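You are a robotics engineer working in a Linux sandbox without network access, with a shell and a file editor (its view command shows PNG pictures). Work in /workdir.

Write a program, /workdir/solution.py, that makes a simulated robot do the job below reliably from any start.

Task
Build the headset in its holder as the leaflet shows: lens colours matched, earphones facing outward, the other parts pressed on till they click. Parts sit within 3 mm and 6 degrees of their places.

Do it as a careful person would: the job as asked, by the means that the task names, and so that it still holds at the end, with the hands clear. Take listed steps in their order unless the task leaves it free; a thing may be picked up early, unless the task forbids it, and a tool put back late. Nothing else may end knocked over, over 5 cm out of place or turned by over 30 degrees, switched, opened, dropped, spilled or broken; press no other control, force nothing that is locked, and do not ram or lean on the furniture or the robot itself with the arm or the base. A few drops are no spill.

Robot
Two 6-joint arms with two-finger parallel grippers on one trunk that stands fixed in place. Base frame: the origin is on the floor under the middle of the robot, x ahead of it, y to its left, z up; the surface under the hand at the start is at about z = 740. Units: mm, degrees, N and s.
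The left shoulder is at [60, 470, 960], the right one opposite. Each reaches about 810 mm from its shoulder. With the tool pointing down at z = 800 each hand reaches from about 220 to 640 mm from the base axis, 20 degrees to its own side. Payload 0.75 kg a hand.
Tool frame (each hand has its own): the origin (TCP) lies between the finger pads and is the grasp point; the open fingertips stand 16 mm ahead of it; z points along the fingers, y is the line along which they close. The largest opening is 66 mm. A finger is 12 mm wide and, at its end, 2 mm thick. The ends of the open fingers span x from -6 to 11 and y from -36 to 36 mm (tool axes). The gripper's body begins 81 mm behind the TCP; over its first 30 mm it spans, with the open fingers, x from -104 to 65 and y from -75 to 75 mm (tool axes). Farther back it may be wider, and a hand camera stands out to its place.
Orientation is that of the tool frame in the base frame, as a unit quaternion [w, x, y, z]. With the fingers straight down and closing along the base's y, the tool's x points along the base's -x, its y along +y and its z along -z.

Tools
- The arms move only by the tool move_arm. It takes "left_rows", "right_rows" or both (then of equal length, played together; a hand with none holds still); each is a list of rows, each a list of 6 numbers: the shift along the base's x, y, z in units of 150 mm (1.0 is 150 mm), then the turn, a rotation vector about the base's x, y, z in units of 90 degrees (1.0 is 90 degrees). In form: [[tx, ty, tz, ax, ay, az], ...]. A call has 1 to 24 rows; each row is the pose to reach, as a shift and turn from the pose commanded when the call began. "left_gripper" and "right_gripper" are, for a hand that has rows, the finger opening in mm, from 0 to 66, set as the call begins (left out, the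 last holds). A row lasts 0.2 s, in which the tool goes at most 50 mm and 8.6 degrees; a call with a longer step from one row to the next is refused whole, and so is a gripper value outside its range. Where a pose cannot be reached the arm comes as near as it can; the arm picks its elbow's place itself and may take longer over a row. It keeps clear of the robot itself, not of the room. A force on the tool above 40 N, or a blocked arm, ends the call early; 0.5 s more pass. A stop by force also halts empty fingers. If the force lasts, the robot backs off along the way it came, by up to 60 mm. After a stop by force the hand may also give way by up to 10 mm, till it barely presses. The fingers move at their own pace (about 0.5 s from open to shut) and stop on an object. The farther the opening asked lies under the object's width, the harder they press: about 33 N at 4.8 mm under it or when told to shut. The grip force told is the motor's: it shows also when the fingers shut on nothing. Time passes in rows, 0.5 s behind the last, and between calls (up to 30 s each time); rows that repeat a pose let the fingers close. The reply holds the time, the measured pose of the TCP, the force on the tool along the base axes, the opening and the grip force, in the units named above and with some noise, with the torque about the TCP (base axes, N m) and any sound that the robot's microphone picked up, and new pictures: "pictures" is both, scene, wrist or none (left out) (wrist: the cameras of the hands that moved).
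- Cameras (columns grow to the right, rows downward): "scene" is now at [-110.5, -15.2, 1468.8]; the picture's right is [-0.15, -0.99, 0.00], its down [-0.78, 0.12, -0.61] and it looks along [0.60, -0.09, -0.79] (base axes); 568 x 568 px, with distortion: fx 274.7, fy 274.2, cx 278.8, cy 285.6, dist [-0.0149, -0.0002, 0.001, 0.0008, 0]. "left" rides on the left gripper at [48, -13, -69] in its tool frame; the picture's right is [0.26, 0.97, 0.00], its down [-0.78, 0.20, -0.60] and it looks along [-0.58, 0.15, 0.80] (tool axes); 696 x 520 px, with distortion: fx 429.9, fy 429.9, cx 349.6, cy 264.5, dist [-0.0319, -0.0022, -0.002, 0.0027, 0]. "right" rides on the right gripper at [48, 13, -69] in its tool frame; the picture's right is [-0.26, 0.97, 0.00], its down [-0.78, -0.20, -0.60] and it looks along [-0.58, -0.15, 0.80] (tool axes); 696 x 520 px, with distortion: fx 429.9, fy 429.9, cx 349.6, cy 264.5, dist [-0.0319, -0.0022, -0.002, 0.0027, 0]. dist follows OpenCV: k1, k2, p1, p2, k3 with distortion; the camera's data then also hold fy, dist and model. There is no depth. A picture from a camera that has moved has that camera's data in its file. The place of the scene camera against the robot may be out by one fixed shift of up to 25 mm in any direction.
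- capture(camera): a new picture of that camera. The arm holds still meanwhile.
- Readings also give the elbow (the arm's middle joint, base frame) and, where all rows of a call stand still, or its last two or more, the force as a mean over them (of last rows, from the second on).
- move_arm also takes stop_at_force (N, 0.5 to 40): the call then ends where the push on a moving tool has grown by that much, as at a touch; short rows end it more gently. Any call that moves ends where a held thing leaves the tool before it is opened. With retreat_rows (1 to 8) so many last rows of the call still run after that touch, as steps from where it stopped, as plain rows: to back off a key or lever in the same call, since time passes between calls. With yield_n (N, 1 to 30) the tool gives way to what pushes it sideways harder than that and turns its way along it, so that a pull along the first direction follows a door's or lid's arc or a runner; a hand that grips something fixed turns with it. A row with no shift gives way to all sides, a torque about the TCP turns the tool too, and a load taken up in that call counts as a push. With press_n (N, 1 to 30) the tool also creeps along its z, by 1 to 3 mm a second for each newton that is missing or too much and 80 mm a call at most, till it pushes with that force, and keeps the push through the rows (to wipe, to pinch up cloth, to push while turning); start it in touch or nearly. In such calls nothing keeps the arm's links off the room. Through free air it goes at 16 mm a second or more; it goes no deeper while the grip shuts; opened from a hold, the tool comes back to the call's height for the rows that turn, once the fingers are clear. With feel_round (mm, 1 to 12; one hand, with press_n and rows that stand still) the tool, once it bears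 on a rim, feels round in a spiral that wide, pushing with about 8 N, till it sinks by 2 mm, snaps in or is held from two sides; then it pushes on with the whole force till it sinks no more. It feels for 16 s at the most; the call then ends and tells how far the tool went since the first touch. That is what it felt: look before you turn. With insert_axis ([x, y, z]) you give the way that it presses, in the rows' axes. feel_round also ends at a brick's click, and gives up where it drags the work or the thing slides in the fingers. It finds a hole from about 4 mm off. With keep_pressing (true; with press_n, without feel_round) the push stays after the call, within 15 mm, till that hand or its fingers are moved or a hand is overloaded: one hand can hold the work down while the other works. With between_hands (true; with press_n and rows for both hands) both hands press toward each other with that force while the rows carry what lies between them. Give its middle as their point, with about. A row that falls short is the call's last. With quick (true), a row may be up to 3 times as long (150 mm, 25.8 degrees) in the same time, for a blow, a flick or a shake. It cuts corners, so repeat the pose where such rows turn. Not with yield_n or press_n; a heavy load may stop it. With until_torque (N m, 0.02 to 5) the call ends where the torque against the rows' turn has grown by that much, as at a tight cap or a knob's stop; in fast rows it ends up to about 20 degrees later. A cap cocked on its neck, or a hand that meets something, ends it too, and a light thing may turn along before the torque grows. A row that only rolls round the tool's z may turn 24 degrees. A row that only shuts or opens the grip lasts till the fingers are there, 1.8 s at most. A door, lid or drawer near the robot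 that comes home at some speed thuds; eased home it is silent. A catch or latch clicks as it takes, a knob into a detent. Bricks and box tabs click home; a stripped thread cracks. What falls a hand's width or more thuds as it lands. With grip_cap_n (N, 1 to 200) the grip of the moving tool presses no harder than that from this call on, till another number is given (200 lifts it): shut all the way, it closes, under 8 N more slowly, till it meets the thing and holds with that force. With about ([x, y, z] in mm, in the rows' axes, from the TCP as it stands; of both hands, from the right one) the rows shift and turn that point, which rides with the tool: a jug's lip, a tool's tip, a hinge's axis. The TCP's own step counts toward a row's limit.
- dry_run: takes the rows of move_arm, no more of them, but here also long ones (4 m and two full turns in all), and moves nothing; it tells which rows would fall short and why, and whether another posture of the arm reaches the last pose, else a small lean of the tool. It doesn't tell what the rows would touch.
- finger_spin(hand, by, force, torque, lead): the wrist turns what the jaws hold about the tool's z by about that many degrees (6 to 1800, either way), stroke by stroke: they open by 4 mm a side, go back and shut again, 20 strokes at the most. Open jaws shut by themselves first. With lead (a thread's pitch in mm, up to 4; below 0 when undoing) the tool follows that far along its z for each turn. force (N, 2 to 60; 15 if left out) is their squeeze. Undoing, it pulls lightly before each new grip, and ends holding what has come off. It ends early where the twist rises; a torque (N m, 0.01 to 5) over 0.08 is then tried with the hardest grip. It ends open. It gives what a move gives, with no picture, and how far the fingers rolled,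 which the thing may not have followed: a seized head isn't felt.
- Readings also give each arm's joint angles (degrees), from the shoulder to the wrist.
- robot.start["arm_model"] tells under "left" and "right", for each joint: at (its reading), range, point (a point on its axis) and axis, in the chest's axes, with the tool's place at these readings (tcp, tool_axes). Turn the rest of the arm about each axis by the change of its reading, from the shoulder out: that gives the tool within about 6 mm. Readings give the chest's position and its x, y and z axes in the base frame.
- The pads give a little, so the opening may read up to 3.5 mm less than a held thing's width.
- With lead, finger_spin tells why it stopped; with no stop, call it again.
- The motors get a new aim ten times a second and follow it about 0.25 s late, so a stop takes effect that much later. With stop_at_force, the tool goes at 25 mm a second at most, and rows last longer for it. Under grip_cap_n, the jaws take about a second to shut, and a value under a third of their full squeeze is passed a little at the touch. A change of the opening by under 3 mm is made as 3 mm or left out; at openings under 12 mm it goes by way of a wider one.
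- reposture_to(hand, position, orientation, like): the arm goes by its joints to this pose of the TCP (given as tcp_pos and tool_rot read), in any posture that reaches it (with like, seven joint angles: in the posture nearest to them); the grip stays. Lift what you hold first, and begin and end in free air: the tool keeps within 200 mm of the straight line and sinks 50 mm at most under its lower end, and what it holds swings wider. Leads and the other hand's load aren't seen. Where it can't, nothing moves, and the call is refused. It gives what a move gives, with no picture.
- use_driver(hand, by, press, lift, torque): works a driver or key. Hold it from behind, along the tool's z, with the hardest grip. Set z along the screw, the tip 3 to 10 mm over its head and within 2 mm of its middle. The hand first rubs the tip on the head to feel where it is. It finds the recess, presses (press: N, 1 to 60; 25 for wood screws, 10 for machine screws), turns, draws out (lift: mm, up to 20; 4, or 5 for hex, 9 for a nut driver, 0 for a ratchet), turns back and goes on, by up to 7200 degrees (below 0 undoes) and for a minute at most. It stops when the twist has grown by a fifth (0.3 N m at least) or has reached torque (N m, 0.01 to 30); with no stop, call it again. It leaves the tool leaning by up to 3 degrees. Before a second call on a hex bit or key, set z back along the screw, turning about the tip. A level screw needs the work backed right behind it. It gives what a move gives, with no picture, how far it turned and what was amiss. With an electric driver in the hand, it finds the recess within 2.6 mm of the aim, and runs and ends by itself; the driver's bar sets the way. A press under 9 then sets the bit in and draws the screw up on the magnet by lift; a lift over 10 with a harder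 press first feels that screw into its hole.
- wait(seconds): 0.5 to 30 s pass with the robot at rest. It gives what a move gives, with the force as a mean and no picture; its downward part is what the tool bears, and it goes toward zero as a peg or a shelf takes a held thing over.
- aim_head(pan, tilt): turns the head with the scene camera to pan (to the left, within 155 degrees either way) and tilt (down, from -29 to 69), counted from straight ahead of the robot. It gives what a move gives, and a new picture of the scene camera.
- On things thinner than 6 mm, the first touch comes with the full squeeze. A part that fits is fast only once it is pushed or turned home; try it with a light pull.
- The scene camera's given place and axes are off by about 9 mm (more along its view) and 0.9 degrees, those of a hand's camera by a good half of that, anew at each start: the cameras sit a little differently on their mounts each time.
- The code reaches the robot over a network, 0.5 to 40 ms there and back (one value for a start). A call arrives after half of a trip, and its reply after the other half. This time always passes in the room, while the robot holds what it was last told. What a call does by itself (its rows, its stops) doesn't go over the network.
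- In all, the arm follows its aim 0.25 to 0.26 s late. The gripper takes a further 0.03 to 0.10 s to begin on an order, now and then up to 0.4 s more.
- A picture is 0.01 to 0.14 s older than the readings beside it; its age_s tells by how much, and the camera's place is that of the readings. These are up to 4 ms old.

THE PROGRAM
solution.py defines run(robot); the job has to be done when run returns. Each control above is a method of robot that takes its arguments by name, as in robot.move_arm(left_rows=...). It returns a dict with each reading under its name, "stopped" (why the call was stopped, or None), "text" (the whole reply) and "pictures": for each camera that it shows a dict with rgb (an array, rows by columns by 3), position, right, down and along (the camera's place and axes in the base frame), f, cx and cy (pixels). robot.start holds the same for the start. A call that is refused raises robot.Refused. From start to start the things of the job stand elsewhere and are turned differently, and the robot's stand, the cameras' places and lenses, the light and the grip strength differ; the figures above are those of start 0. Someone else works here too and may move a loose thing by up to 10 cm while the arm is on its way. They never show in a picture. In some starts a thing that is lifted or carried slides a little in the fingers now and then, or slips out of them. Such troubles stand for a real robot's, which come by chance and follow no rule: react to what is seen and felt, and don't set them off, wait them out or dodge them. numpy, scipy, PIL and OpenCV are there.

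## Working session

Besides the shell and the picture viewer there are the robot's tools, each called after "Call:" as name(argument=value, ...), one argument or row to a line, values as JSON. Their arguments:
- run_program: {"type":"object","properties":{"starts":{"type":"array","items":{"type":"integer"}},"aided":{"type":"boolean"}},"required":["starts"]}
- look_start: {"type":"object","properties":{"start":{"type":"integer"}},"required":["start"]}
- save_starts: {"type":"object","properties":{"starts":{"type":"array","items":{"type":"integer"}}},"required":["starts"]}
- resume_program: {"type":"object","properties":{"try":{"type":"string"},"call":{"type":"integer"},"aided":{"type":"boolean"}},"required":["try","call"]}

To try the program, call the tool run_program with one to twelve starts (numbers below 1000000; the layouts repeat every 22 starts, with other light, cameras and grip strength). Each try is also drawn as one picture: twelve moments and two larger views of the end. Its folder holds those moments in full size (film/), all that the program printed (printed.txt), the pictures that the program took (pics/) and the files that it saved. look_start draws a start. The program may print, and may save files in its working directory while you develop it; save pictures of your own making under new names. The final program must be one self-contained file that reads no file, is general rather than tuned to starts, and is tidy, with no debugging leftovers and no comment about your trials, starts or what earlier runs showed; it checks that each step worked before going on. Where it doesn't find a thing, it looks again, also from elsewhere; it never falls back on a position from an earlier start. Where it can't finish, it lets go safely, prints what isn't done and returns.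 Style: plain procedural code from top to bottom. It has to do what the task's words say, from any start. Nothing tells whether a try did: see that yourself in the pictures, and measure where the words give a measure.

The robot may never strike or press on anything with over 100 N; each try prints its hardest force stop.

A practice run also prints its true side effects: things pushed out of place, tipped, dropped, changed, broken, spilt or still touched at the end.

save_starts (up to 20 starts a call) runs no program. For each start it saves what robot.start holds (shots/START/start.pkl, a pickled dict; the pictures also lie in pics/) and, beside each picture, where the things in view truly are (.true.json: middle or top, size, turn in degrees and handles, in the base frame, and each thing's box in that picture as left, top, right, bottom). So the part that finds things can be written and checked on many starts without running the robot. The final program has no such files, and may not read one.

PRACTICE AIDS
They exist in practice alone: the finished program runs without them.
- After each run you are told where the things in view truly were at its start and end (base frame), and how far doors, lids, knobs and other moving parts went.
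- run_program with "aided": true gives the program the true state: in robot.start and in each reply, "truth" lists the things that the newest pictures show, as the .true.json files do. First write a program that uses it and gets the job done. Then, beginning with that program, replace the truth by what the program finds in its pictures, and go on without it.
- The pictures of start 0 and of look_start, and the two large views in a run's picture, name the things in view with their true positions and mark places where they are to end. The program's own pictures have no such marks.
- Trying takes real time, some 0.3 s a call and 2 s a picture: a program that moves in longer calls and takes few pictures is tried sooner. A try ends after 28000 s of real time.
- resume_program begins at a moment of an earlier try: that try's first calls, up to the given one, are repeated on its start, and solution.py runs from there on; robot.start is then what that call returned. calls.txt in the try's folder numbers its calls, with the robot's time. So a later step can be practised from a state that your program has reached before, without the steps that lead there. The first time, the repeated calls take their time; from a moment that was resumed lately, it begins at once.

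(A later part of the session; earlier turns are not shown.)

View /workdir/v/a.png

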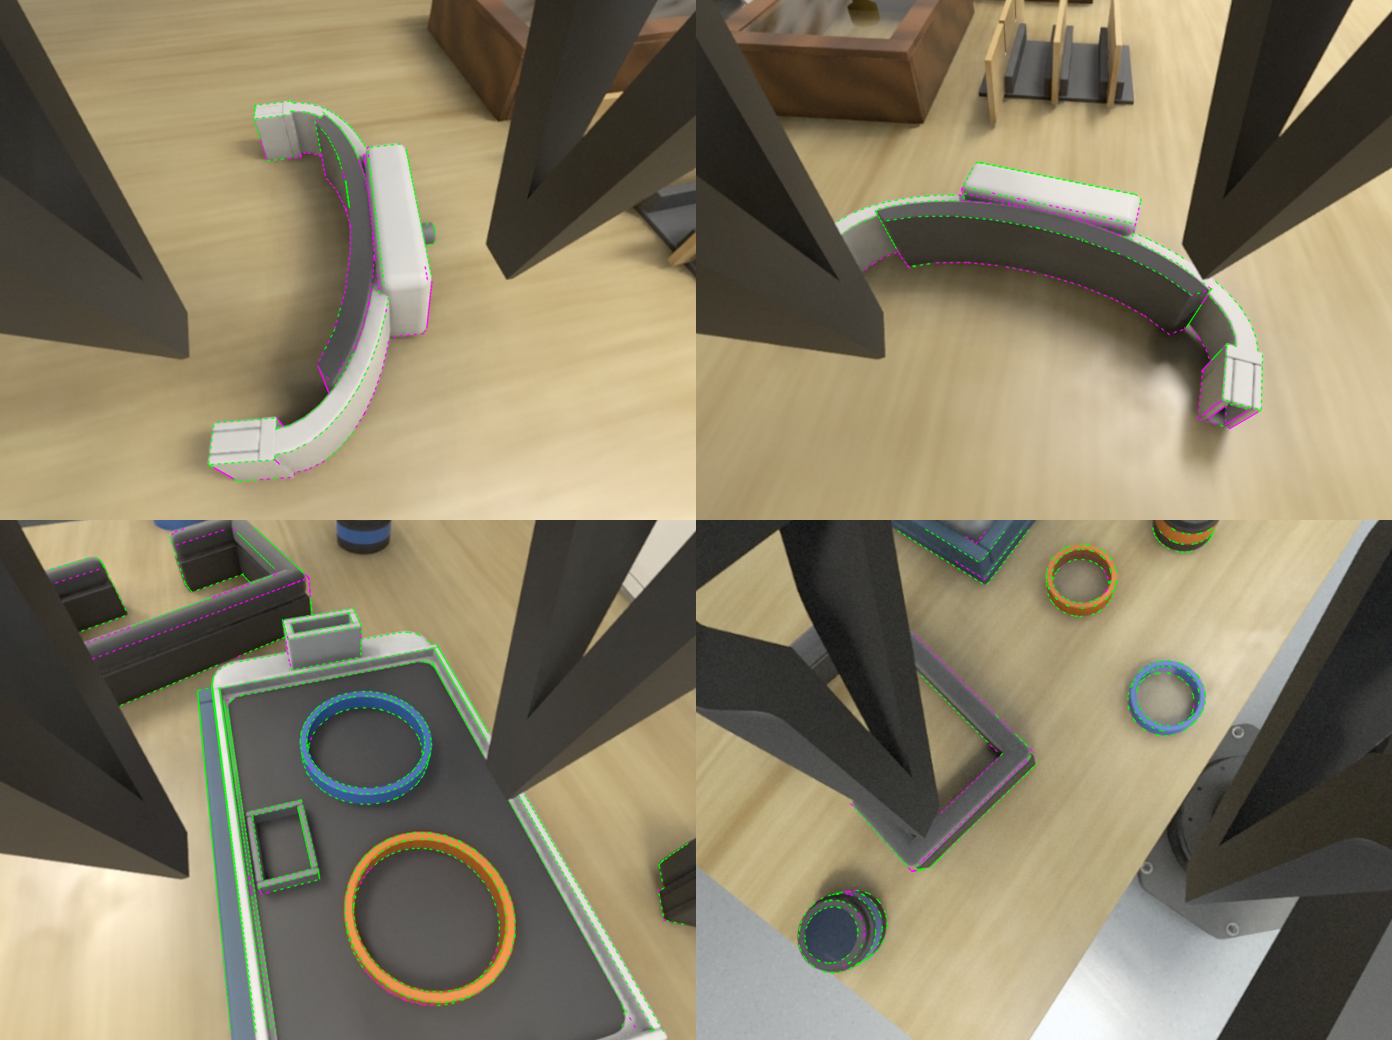

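View /workdir/v/b.png

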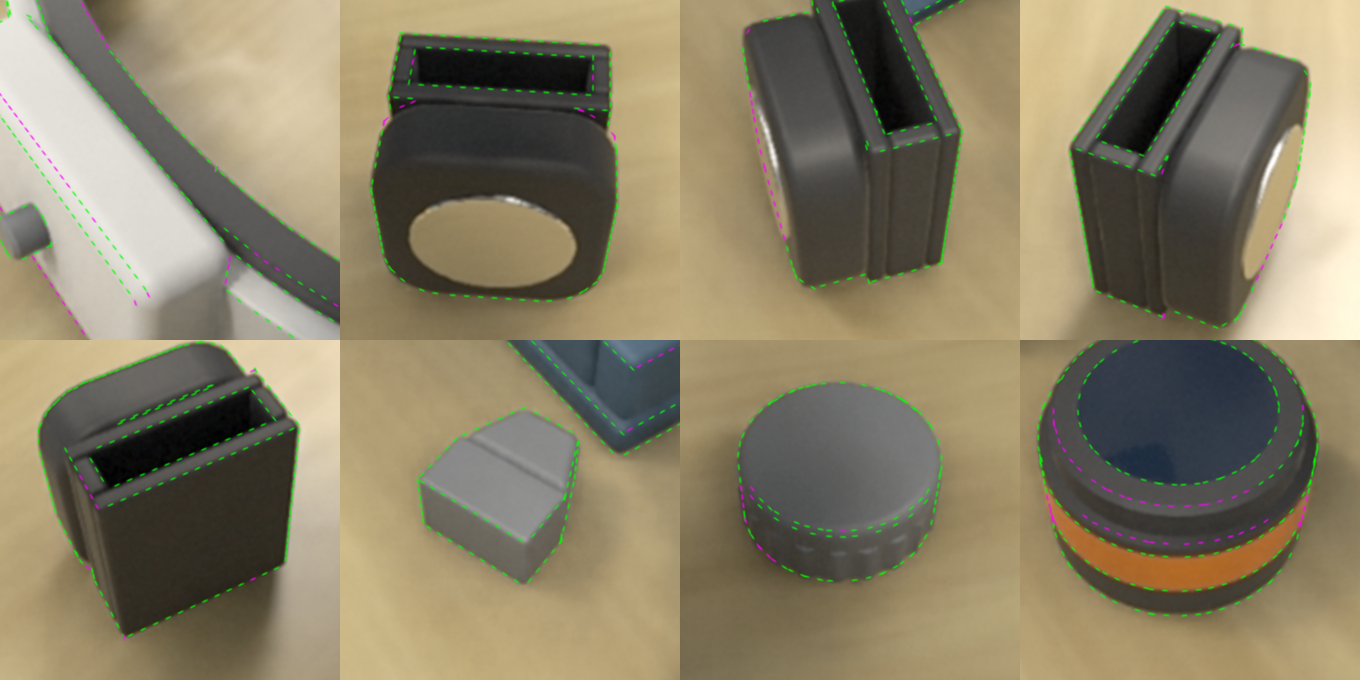

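```bash
cd /workdir && ls -la && cat core.py
```

```text
total 240
drwxr-xr-x  7 agent agent  4096 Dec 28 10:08 .
drwxr-xr-x 22 root  root   4096 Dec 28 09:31 ..
-rw-r--r--  1 agent agent 64085 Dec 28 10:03 arm1.pkl
-rw-r--r--  1 agent agent   435 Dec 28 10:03 arm_data.py
-rw-r--r--  1 agent agent  1163 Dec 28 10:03 arm_fit.py
-rw-r--r--  1 agent agent  1812 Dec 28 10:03 arm_fit2.py
-rw-r--r--  1 agent agent  3367 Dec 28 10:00 ba.py
-rw-r--r--  1 agent agent 18275 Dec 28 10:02 body.pkl
-rw-r--r--  1 agent agent 12332 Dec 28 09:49 core.py
-rw-r--r--  1 agent agent   799 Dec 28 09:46 crop.py
-rw-r--r--  1 agent agent  1641 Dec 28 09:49 dev.py
-rw-r--r--  1 agent agent 13785 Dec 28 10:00 finger.pkl
-rw-r--r--  1 agent agent  1182 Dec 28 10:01 fit_body.py
-rw-r--r--  1 agent agent  1965 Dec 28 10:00 fit_finger.py
-rw-r--r--  1 agent agent  6134 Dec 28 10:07 fit_parts.py
-rw-r--r--  1 agent agent   724 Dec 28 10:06 hyst.py
-rw-r--r--  1 agent agent   633 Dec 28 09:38 lay.py
-rw-r--r--  1 agent agent  3514 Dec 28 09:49 lib0.py
-rw-r--r--  1 agent agent   674 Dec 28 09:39 mont.py
-rw-r--r--  1 agent agent 14445 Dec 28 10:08 parts.pkl
drwxr-xr-x  2 agent agent  4096 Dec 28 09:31 pics
-rw-r--r--  1 agent agent   873 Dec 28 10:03 plot.py
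-rw-r--r--  1 agent agent  3419 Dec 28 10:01 pm.py
drwxr-xr-x  9 agent agent  4096 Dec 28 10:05 runs
drwxr-xr-x 42 agent agent  4096 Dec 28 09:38 shots
-rw-r--r--  1 agent agent  4741 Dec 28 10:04 solution.py
drwxr-xr-x  3 agent agent  4096 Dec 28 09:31 start0
-rw-r--r--  1 agent agent  1192 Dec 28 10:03 stiff.py
drwxr-xr-x  2 agent agent  4096 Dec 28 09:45 v
import cv2
import numpy as np
from scipy.spatial import ConvexHull
from scipy.spatial.transform import Rotation

# ---------------------------------------------------------------- poses


def pose(p=(0, 0, 0), rot=None):
    T = np.eye(4)
    T[:3, 3] = p
    if rot is not None:
        T[:3, :3] = rot
    return T


def turn(axis, degrees):
    """A pose that only turns about x, y or z."""
    i, j = {"x": (1, 2), "y": (2, 0), "z": (0, 1)}[axis]
    c, s = np.cos(np.radians(degrees)), np.sin(np.radians(degrees))
    T = np.eye(4)
    T[i, i], T[i, j], T[j, i], T[j, j] = c, -s, s, c
    return T


def inv(T):
    return pose(-T[:3, :3].T @ T[:3, 3], T[:3, :3].T)


def apply(T, points):
    return np.asarray(points, float) @ T[:3, :3].T + T[:3, 3]


def nudged(T, d):
    """T shifted by d[:3] (mm) and turned about its own origin by the rotation vector d[3:] (degrees)."""
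    return pose(T[:3, 3] + d[:3], cv2.Rodrigues(np.radians(np.asarray(d[3:], float)))[0] @ T[:3, :3])


def between(A, B):
    """The nudge that takes pose A to pose B."""
    return np.r_[B[:3, 3] - A[:3, 3], Rotation.from_matrix(B[:3, :3] @ A[:3, :3].T).as_rotvec(degrees=True)]


def norm(v):
    return np.linalg.norm(v, axis=-1)


# ---------------------------------------------------------------- solid models


def box(x0, x1, y0, y1, z0, z1):
    return np.array([(x, y, z) for x in (x0, x1) for y in (y0, y1) for z in (z0, z1)], float)


def slab(half_x, half_y, z0, z1, x=0.0, y=0.0):
    return box(x - half_x, x + half_x, y - half_y, y + half_y, z0, z1)


def drum(*levels, y=0.0, sides=32):
    """Points of a round solid, from (radius, z) levels."""
    a = np.arange(sides) * 2 * np.pi / sides
    return np.array([(r * np.cos(t), y + r * np.sin(t), z) for r, z in levels for t in a])


def rounded(half_x, half_y, radius, *levels):
    """Points of a slab with round corners, from (inset, z) levels."""
    return np.array([(sx * (half_x - radius + (radius - inset) * np.cos(t)), sy * (half_y - radius + (radius - inset) * np.sin(t)), z)
                     for inset, z in levels for sx in (-1, 1) for sy in (-1, 1) for t in np.radians([0, 22.5, 45, 67.5, 90])])


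def hull(points):
    """Planes (outward normal, offset) and edges (two ends, two face normals) of a convex body."""
    h = ConvexHull(points)
    normal = h.equations[:, :3]
    edges = [(*points[np.delete(h.simplices[i], k)], normal[i], normal[j])
             for i in range(len(normal)) for k, j in enumerate(h.neighbors[i]) if j > i and normal[i] @ normal[j] < 0.9999]
    _, first = np.unique(h.equations.round(3) + 0.0, axis=0, return_index=True)
    return h.equations[first], np.array(edges)


def shape(*solids):
    """A model made of (colour, points) or (colour, points, points of a hole through it) convex solids."""
    made, edges = [], []
    for colour, points, *hole in solids:
        planes, own = hull(points)
        edges.append(own)
        made.append({"colour": np.array(colour, float), "points": points, "planes": planes, "hole": None})
        if hole:
            planes, own = hull(hole[0])
            made[-1]["hole"] = planes - [0, 0, 0, 0.02]
            edges.append(own)
    return {"solids": made, "edges": np.concatenate(edges), "points": np.vstack([s["points"] for s in made])}


# ---------------------------------------------------------------- pictures


def prepare(picture):
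    """A picture freed of distortion, in brightness and two colour-difference channels."""
    K = np.array([[picture["f"], 0, picture["cx"]], [0, picture["fy"], picture["cy"]], [0, 0, 1]])
    height, width = picture["rgb"].shape[:2]
    maps = cv2.initUndistortRectifyMap(K, np.array(picture["dist"], float), None, K, (width, height), cv2.CV_32FC1)
    rgb = cv2.remap(picture["rgb"].astype(np.float32), *maps, cv2.INTER_LINEAR, borderMode=cv2.BORDER_REPLICATE)
    told = pose(picture["position"], Rotation.from_matrix(np.c_[picture["right"], picture["down"], picture["along"]]).as_matrix())
    return {"rgb": rgb, "ycc": cv2.GaussianBlur(rgb @ CHANNELS.T, (0, 0), 0.7), "f": K[[0, 1], [0, 1]], "c": K[:2, 2],
            "size": np.array([width, height]), "told": told}


CHANNELS = np.array([[0.33, 0.34, 0.33], [0.8, 0, -0.8], [-0.6, 1.2, -0.6]], np.float32)
WOOD = np.array([185.0, 155.0, 95.0])


def project(view, points):
    return points[..., :2] / np.maximum(points[..., 2:], 1e-3) * view["f"] + view["c"]


def rays(view, pixels):
    return np.concatenate([(pixels - view["c"]) / view["f"], np.ones(pixels.shape[:-1] + (1,))], -1)


def sample(image, pixels):
    flat = pixels.reshape(len(pixels), -1, 2).astype(np.float32)
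    found = cv2.remap(image, flat, None, cv2.INTER_LINEAR, borderMode=cv2.BORDER_REPLICATE)
    return found.reshape(pixels.shape[:-1] + image.shape[2:])


def crossing(planes, origin, directions):
    """Depths at which rays enter and leave a convex body, and the faces there."""
    along = directions @ planes[:, :3].T
    depth = -(planes[:, :3] @ origin + planes[:, 3]) / np.where(np.abs(along) < 1e-9, 1e-9, along)
    entering, leaving = np.where(along <= -1e-9, depth, -np.inf), np.where(along > -1e-9, depth, np.inf)
    return entering.max(1), leaving.min(1), entering.argmax(1), leaving.argmin(1)


def cast(view, scene, up, pixels):
    """Depth, index in the scene and expected colour at some pixels; the scene lists (model, pose in the camera)."""
    directions = rays(view, pixels)
    depth, owner, colour = np.full(len(pixels), 1e4), np.full(len(pixels), -1), np.tile(WOOD, (len(pixels), 1))
    for index, (model, T) in enumerate(scene):
        origin, own_up = inv(T)[:3, 3], up @ T[:3, :3]
        near = covered(view, apply(T, model["points"]), pixels, np.arange(len(pixels)))
        for solid in model["solids"] if len(near) else ():
            at = covered(view, apply(T, solid["points"]), pixels, near)
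            if not len(at):
                continue
            d = directions[at] @ T[:3, :3]
            enter, leave, face, _ = crossing(solid["planes"], origin, d)
            light = 0.72 + 0.28 * (solid["planes"][face, :3] @ own_up)
            if solid["hole"] is not None:
                hole_in, hole_out, _, face = crossing(solid["hole"], origin, d)
                hollow = (hole_in <= enter) & (enter < hole_out)
                enter = np.where(hollow, hole_out, enter)
                light = np.where(hollow, 0.55 - 0.2 * (solid["hole"][face, :3] @ own_up), light)
            hit = (enter < leave) & (enter > 1) & (enter < depth[at])
            depth[at[hit]], owner[at[hit]], colour[at[hit]] = enter[hit], index, light[hit, None] * solid["colour"]
    return depth, owner, colour


def covered(view, points, pixels, among):
    """Those of the pixels that lie in the box round the picture of some points."""
    if points[:, 2].max() < 1:
        return among[:0]
    if points[:, 2].min() < 1:
        return among
    corners, p = project(view, points), pixels[among]
    low, high = corners.min(0), corners.max(0)
    return among[(p[:, 0] >= low[0]) & (p[:, 0] <= high[0]) & (p[:, 1] >= low[1]) & (p[:, 1] <= high[1])]


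def outline(view, scene, up, wanted, spacing=7.0):
    """Points on the visible edges of the wanted scene members, each with the colour steps expected across it."""
    found = []
    for index in wanted:
        model, T = scene[index]
        a, b, n1, n2 = model["edges"].transpose(1, 0, 2)
        sight = a - inv(T)[:3, 3]
        shown = ((n1 * n2).sum(1) < 0.75) | ((n1 * sight).sum(1) * (n2 * sight).sum(1) < 0)
        a, b = a[shown], b[shown]
        distance = np.maximum(np.minimum(apply(T, a)[:, 2], apply(T, b)[:, 2]), 50)
        ends = np.cumsum(norm(b - a) * view["f"][0] / distance / spacing)
        marks = np.arange(0.5, ends[-1])
        edge = np.searchsorted(ends, marks)
        starts = np.r_[0, ends[:-1]]
        points = a[edge] + (b - a)[edge] * ((marks - starts[edge]) / (ends - starts)[edge])[:, None]
        seen = apply(T, points)
        pixels = project(view, seen)
        step = project(view, seen + ((b - a) / norm(b - a)[:, None])[edge] @ T[:3, :3].T * 0.1) - pixels
        good = (seen[:, 2] > 15) & (pixels > 8).all(1) & (pixels < view["size"] - 9).all(1) & (norm(step) * seen[:, 2] > 0.03 * view["f"][0])
        normal = step[:, ::-1] * [1, -1] / (norm(step)[:, None] + 1e-9)
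        found.append(np.c_[np.full(len(points), index), points, pixels, normal, seen[:, 2]][good])
    found = np.vstack(found)
    found = found[cast(view, scene, up, found[:, 4:6])[0] > found[:, 8] - 0.7]
    across = found[:, None, 4:6] + found[:, None, 6:8] * np.arange(-4.5, 5)[:, None]
    depth, owner, colour = cast(view, scene, up, across.reshape(-1, 2))
    steps = np.diff(colour.reshape(-1, 10, 3) @ CHANNELS.T, axis=1)
    hidden = ((owner.reshape(-1, 10) != found[:, :1]) & (depth.reshape(-1, 10) < found[:, 8:] - 3)).any(1)
    keep = (norm(steps[:, 4]) > 7) & (norm(steps[:, 4]) > 0.3 * norm(steps).max(1)) & ~hidden
    found, steps = found[keep], steps[keep]
    blur = np.exp(-0.5 * ((np.arange(9)[:, None] - np.arange(9)) / 1.15) ** 2) / 2.88
    return {"owner": found[:, 0].astype(int), "points": found[:, 1:4], "pixels": found[:, 4:6], "normal": found[:, 6:8],
            "steps": np.einsum("jk,nkc->njc", blur, steps) * PROFILE[:, None]}


PROFILE = np.exp(-0.5 * (np.arange(-4, 5) / 3.0) ** 2)


def edge_matches(view, edges, reach):
    """For each outline point the three best shifts along its normal (pixels), and how alike the picture is there."""
    tangent = edges["normal"][:, ::-1] * [1, -1]
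    line = edges["pixels"][:, None] + edges["normal"][:, None] * np.arange(-reach - 5.5, reach + 6)[:, None]
    colour = sum(sample(view["ycc"], line + tangent[:, None] * k) for k in (-2, 0, 2)) / 3
    windows = np.lib.stride_tricks.sliding_window_view(np.diff(colour, axis=1), 9, axis=1) * PROFILE
    expected = np.sqrt((edges["steps"] ** 2).sum((1, 2)))[:, None]
    response = np.einsum("nsck,nkc->ns", windows, edges["steps"]) / expected
    alike = response / np.sqrt((windows ** 2).sum((2, 3)) + (0.2 * expected) ** 2 + 2)
    left, middle, right = response[:, :-2], response[:, 1:-1], response[:, 2:]
    peak = np.where((middle > left) & (middle >= right), np.maximum(alike[:, 1:-1], 0), 0)
    shift = np.arange(-reach, reach + 1) + np.clip(0.5 * (right - left) / np.maximum(2 * middle - left - right, 1e-6), -1, 1)
    best = np.argsort(-peak, axis=1)[:, :3]
    return np.take_along_axis(shift, best, 1), np.take_along_axis(peak, best, 1)


def pull(shifts, alike, predicted, spread):
    """The shift that each point asks for, given the predicted one, and the trust in it."""
    weight = alike ** 3 * np.exp(-0.5 * ((shifts - predicted[:, None]) / spread) ** 2)
    total = weight.sum(1)
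    return (weight * shifts).sum(1) / (total + 1e-9), total / (total + 0.12)


def pixel_slopes(view, T, points, normal):
    """Change of each point's place along its normal (pixels) with a nudge of its model's pose in the camera."""
    seen = apply(T, points)
    g = normal * view["f"] / seen[:, 2:]
    g = np.c_[g, -(g * seen[:, :2]).sum(1) / seen[:, 2]]
    return np.c_[g, np.radians(np.cross(seen - T[:3, 3], g))]


def best_shift(view, edges, reach, stride=2):
    """The shift of a whole outline (pixels) at which the picture is most like it, and how alike."""
    if stride not in view:
        smooth = cv2.GaussianBlur(view["ycc"], (0, 0), 0.8 * stride)[::stride, ::stride]
        slope = np.concatenate([np.gradient(smooth, axis=1), np.gradient(smooth, axis=0)], 2)
        view[stride] = slope / np.sqrt((slope ** 2).sum(2, keepdims=True) + 6.0 ** 2)
    n = int(reach / stride)
    step = edges["steps"][:, 2:7].sum(1)
    step /= np.sqrt((step ** 2).sum(1, keepdims=True) + 12.0 ** 2)
    wanted = np.c_[step * edges["normal"][:, :1], step * edges["normal"][:, 1:]].astype(np.float32)
    corner = np.round(edges["pixels"] / stride).astype(int)
    low, high = corner.min(0), corner.max(0) + 1
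    field = np.pad(view[stride], ((n, n + 1), (n, n + 1), (0, 0)))[low[1]:high[1] + 2 * n, low[0]:high[0] + 2 * n]
    score = sum(field[y:y + 2 * n + 1, x:x + 2 * n + 1] @ w for (x, y), w in zip(corner - low, wanted)) / norm(wanted).sum()
    y, x = np.unravel_index(score.argmax(), score.shape)
    return np.array([x - n, y - n], float) * stride, score[y, x]
```

```bash
cd /workdir && cat lib0.py && cat pm.py && cat dev.py
```

```text
import numpy as np, pickle
from scipy.spatial.transform import Rotation as Rot
DOWN=np.array([[-1.,0,0],[0,1,0],[0,0,-1]])
def qR(q): return Rot.from_quat([q[1],q[2],q[3],q[0]]).as_matrix()
def rz(d): return Rot.from_euler('z',d,degrees=True).as_matrix()
def ry(d): return Rot.from_euler('y',d,degrees=True).as_matrix()
def rx(d): return Rot.from_euler('x',d,degrees=True).as_matrix()
SH={'left':np.array([60,470,960.]),'right':np.array([60,-470,960.])}
SG={'left':-1,'right':1}
L1,L2,L3,OFF=305.94,300.,199.7,11.31
def fk(h,q):
    s=SG[h]; A=rz(s*q[0])
    e=SH[h]+A@ry(q[1]+OFF)@[0,0,L1]; F=A@ry(q[1]+q[2]); w=e+F@[0,0,L2]
    R=F@rz(s*q[3])@ry(q[4])@rz(s*q[5])
    return w+R[:,2]*L3,R
def ik(h,p,R,maxr=590):
    s=SG[h]; w=p-R[:,2]*L3-SH[h]; d=np.linalg.norm(w)
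    if d>maxr or d<150: return None
    a=np.degrees(np.arctan2(w[1],w[0])); el=np.degrees(np.arctan2(np.hypot(w[0],w[1]),w[2]))
    u=el-np.degrees(np.arccos((L1*L1+d*d-L2*L2)/(2*L1*d))); f=el+np.degrees(np.arccos((L2*L2+d*d-L1*L1)/(2*L2*d)))
    W=(rz(a)@ry(f)).T@R
    b=np.degrees(np.arccos(np.clip(W[2,2],-1,1))); c=np.degrees(np.arctan2(W[1,2],W[0,2])); g=np.degrees(np.arctan2(W[2,1],-W[2,0]))
    q=np.array([s*a,u-OFF,f-u+OFF,s*c,b,s*g])
    if q[1]>68 or q[2]>170 or (maxr<=590 and (abs(q[3])>120 or q[4]>122 or q[4]<10 or abs(q[5])>170)): return None
    return q
CMD={}
LOG=[]
def init(robot):
    for h in ('left','right'):
        CMD[h]=(np.array(robot.start[h+'_tcp_pos'],float),qR(robot.start[h+'_tool_rot']))
    LOG.append(('start',None,None,robot.start))
def path(h,p,R):
    p0,R0=CMD[h]; q0=ik(h,p0,R0,605.9); q1=ik(h,p,R,600)
    n=1
    while True:
        P=[fk(h,q0+(q1-q0)*i/n) for i in range(n+1)]
        if all(np.linalg.norm(a[0]-b[0])<48 and Rot.from_matrix(a[1]@b[1].T).magnitude()<np.radians(8.3) for a,b in zip(P,P[1:])): return P[1:]
        n+=1
def goto(robot,h,p,R,grip=None,pics=None,hold=1,**kw):
    p=np.array(p,float)
    P=path(h,p,R); P+=[P[-1]]*hold
    while P:
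        p0,R0=CMD[h]; C,P=P[:24],P[24:]
        rows=[list(np.r_[(a-p0)/150,Rot.from_matrix(b@R0.T).as_rotvec(degrees=True)/90]) for a,b in C]
        a={h+'_rows':rows}
        if not P and pics: a['pictures']=pics
        if grip is not None: a[h+'_gripper']=grip
        r=robot.move_arm(**a,**kw); CMD[h]=C[-1]
        if r['stopped'] or 'short by' in r['text']:
            CMD[h]=(np.array(r[h+'_tcp_pos']),qR(r[h+'_tool_rot'])); break
    e=np.array(r[h+'_tcp_pos'])-p; er=Rot.from_matrix(qR(r[h+'_tool_rot'])@R.T).as_rotvec(degrees=True)
    print(h,'to',np.round(p),'err',e.round(1),er.round(1),'F',r[h+'_ft_force'],'stop',r['stopped'],'t',r['clock'])
    LOG.append((h,p,R.copy(),r))
    return r
CAMP={'left':np.array([48,-13,-69.]),'right':np.array([48,13,-69.])}
CAMA={'left':np.array([-.58,.15,.8]),'right':np.array([-.58,-.15,.8])}
def lookpose(h,target,R,dist):
    a=R@CAMA[h]; a/=np.linalg.norm(a)
    return np.array(target,float)-a*dist-R@CAMP[h]
def lowest(p,R):
    pts=np.array([[x,y,z] for x in (-104,65) for y in (-75,75) for z in (-81,-111)]+[[0,-36,16],[0,36,16]])
    return (p+pts@R.T)[:,2].min()
def look(robot,h,target,R,dist,zmin=790,**kw):
    p=lookpose(h,target,R,dist)
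    if ik(h,p,R) is None or lowest(p,R)<zmin:
        print('skip',h,target); return None
    return goto(robot,h,p,R,pics='wrist',**kw)
def up(robot,h,z=960):
    p,R=CMD[h]; p=np.array([p[0],p[1],max(z,p[2])])
    while ik(h,p,R) is None:
        d=p-SH[h]; d[2]=0; p=p-d/np.linalg.norm(d)*10
    return goto(robot,h,p,R,hold=0)
from ba import *
from lib0 import qR
FP,MOUNTS=pickle.load(open('finger.pkl','rb'))
def finger(P=FP):
    inner=lambda z:P['ty0']+(P['by0']-P['ty0'])*(z-P['tz'])/(-28-P['tz'])
    w=np.array([(x,y,P['tz']) for x in (P['tx0'],P['tx1']) for y in (P['ty0'],P['ty1'])]+[(x,y,-28) for x in (P['bx0'],P['bx1']) for y in (P['by0'],P['by1'])])
    w=np.vstack([w,w[4:]+(w[4:]-w[:4])*.25])
    prof=[(P['kx']+P['kr']*np.cos(t),P['kz']+P['kr']*np.sin(t)) for t in np.radians(np.arange(-30,130,15))]+[(P['bx0'],-28),(-24,-50),(-18,-70),(P['cx'],-70)]
    return w,np.array([(x,inner(z)+y,z) for x,z in prof for y in (0,P['th'])])
FING=[shape(*[((11,11,11),p*[1,s,1]) for p in finger()]) for s in (1,-1)]
def mask(M,w): return [(FING[0],inv(M)@pose([0,w/2,0])),(FING[1],inv(M)@pose([0,-w/2,0]))]
WHITE=(205,203,197);DARK=(48,46,46);BLUE=(35,75,160);ORANGE=(205,95,22);TEAL=(55,85,110);GREY=(112,110,110);BLACK=(36,34,33)
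def body(P):
    s=[(WHITE,rounded(P['sx'],P['sy'],P['sr'],(0,8),(0,P['sz']-P['sb']),(P['sb']*.3,P['sz']-P['sb']*.3),(P['sb'],P['sz']))),
       (DARK,rounded(P['px'],P['py'],P['pr'],(0,P['sz']-1),(0,P['pz']))),
       (WHITE,slab(P['rx'],P['ry'],P['sz'],P['rz']),slab(P['rxi'],P['ryi'],P['sz'],P['rz'])),
       ((80,80,82),slab(P['nx'],P['ny'],P['pz'],P['nz'],x=P['nc']),slab(P['nxi'],P['nyi'],P['pz'],P['nz'],x=P['nc']))]
    for g,c in ((1,BLUE),(-1,ORANGE)):
        s.append((c,drum((P['eo'],P['pz']),(P['eo'],P['ez']),y=g*P['ey'])+[P['ex'],0,0],drum((P['ei'],P['pz']),(P['ei'],P['ez']),y=g*P['ey'])+[P['ex'],0,0]))
        s.append((WHITE,slab(P['kx'],P['ky'],P['sz'],P['kz'],y=g*P['kc']),slab(P['kxi'],P['kyi'],P['sz'],P['kz'],y=g*P['kc'])))
    return s
def holder(P):
    s=[(TEAL,slab(P['hx'],P['hy'],0,P['hz']),slab(P['hxi'],P['hyi'],0,P['hz'])),(TEAL,slab(P['hx0'],P['hy0'],0,P['hz0'])),
       (TEAL,slab(P['tx'],P['ty'],0,P['tz'],x=P['tcx'],y=P['tcy']))]
    for x in (-80,-20): s.append((TEAL,slab(P['ux'],P['uy'],P['tz'],P['uz'],x=x,y=-178),slab(P['uxi'],P['uyi'],P['tz'],P['uz'],x=x,y=-178)))
    return s
def strap(P):
    return [((190,187,182),slab(P['ax'],P['ay'],0,P['az'])),(GREY,slab(P['cx'],P['cy'],P['c0'],P['c1']))]
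PB=dict(sx=51,sy=98,sr=14,sz=47,sb=4,px=45,py=73,pr=6,pz=47.6,rx=49,ry=77,rxi=47,ryi=75,rz=52,nx=9.5,ny=13.3,nxi=7.5,nyi=11.4,nz=53,nc=-35,eo=24.5,ei=21.6,ez=53,ex=2.5,ey=33,
 kx=15.5,ky=5.7,kxi=12.6,kyi=3.6,kz=66,kc=88,hx=61,hy=108,hxi=53,hyi=100,hz=22,hx0=62,hy0=109,hz0=6,tx=50,ty=22,tz=4,tcx=-50,tcy=-178,ux=7,uy=16,uxi=4,uyi=13,uz=24,ax=3,ay=12,az=128,cx=6,cy=15,c0=46,c1=50)
def runviews(run,start):
    out=[]
    for i,(h,p,R,r) in enumerate(pickle.load(open(f'runs/{run}/log.pkl','rb'))):
        if h=='start' or h not in r.get('pictures',{}): continue
        v=prepare(r['pictures'][h]); T=pose(r[h+'_tcp_pos'],qR(r[h+'_tool_rot'])); M=MOUNTS[(start,h)]
        out.append(dict(view=v,cam=(start,i),C0=T@M,mask=mask(M,r[h+'_gripper_width']),h=h,r=r,M=M,T=T,cmd=pose(p,R)))
    return out
def coarse(w,items,poses,reach=60):
    for k in range(2):
        C=poses[w['cam']]; sc=[(m,inv(C)@T) for m,T in items]+w['mask']
        e=outline(w['view'],sc,C[2,:3],range(len(items)))
        if len(e['pixels'])<30: return 0
        d,s=best_shift(w['view'],e,reach,3)
        c=e['pixels'].mean(0); a,b=rays(w['view'],c),rays(w['view'],c+d); a/=norm(a); b/=norm(b)
        poses[w['cam']]=nudged(C,np.r_[0,0,0,np.degrees(C[:3,:3]@np.cross(b,a))])
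    return s
from core import *
import json,pickle
def load(path):
    d=json.load(open(path+'.json')); d['rgb']=cv2.imread(path+'.png')[:,:,::-1].copy()
    return prepare(d)
def draw(view,edges=None,sc=1,trust=None,crop=None,g=0.7):
    im=(255*(np.clip(view['rgb'],0,255)/255)**g)[:,:,::-1].astype(np.uint8)
    im=cv2.resize(im,None,fx=sc,fy=sc,interpolation=cv2.INTER_CUBIC)
    if edges is not None:
        for i,(p,n) in enumerate(zip(edges['pixels'],edges['normal'])):
            t=n[::-1]*[1,-1]*1.3; a=((p-t+.5)*sc-.5)*16; b=((p+t+.5)*sc-.5)*16
            col=(0,255,0) if trust is None or trust[i]>0.5 else (255,0,255)
            cv2.line(im,tuple(a.astype(int)),tuple(b.astype(int)),col,1,cv2.LINE_AA,4)
    if crop is not None:
        c,S=crop; im=cv2.getRectSubPix(im,(int(S*sc),int(S*sc)),tuple(float(v) for v in np.array(c)*sc))
    return im[::-1,::-1].copy()
def render(view,scene,up,st=2):
    X,Y=np.meshgrid(np.arange(0,view['size'][0],st),np.arange(0,view['size'][1],st))
    c=cast(view,scene,up,np.c_[X.ravel(),Y.ravel()].astype(float))[2].reshape(*X.shape,3)
    return c[::-1,::-1,::-1].astype(np.uint8).copy()
def tile(ims,cols,out):
    H=max(i.shape[0] for i in ims);W=max(i.shape[1] for i in ims); rows=(len(ims)+cols-1)//cols
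    M=np.zeros((rows*H,cols*W,3),np.uint8)
    for k,i in enumerate(ims): M[k//cols*H:k//cols*H+i.shape[0],k%cols*W:k%cols*W+i.shape[1]]=i
    cv2.imwrite(out,M)
def onplane(view,C,px,z,rot=True):
    px=np.array(px,float)
    if rot: px=view['size']-1-px
    d=rays(view,px)@C[:3,:3].T
    return C[:3,3]+d*((z-C[2,3])/d[...,2:])
np.set_printoptions(precision=2,suppress=True,linewidth=170)
```

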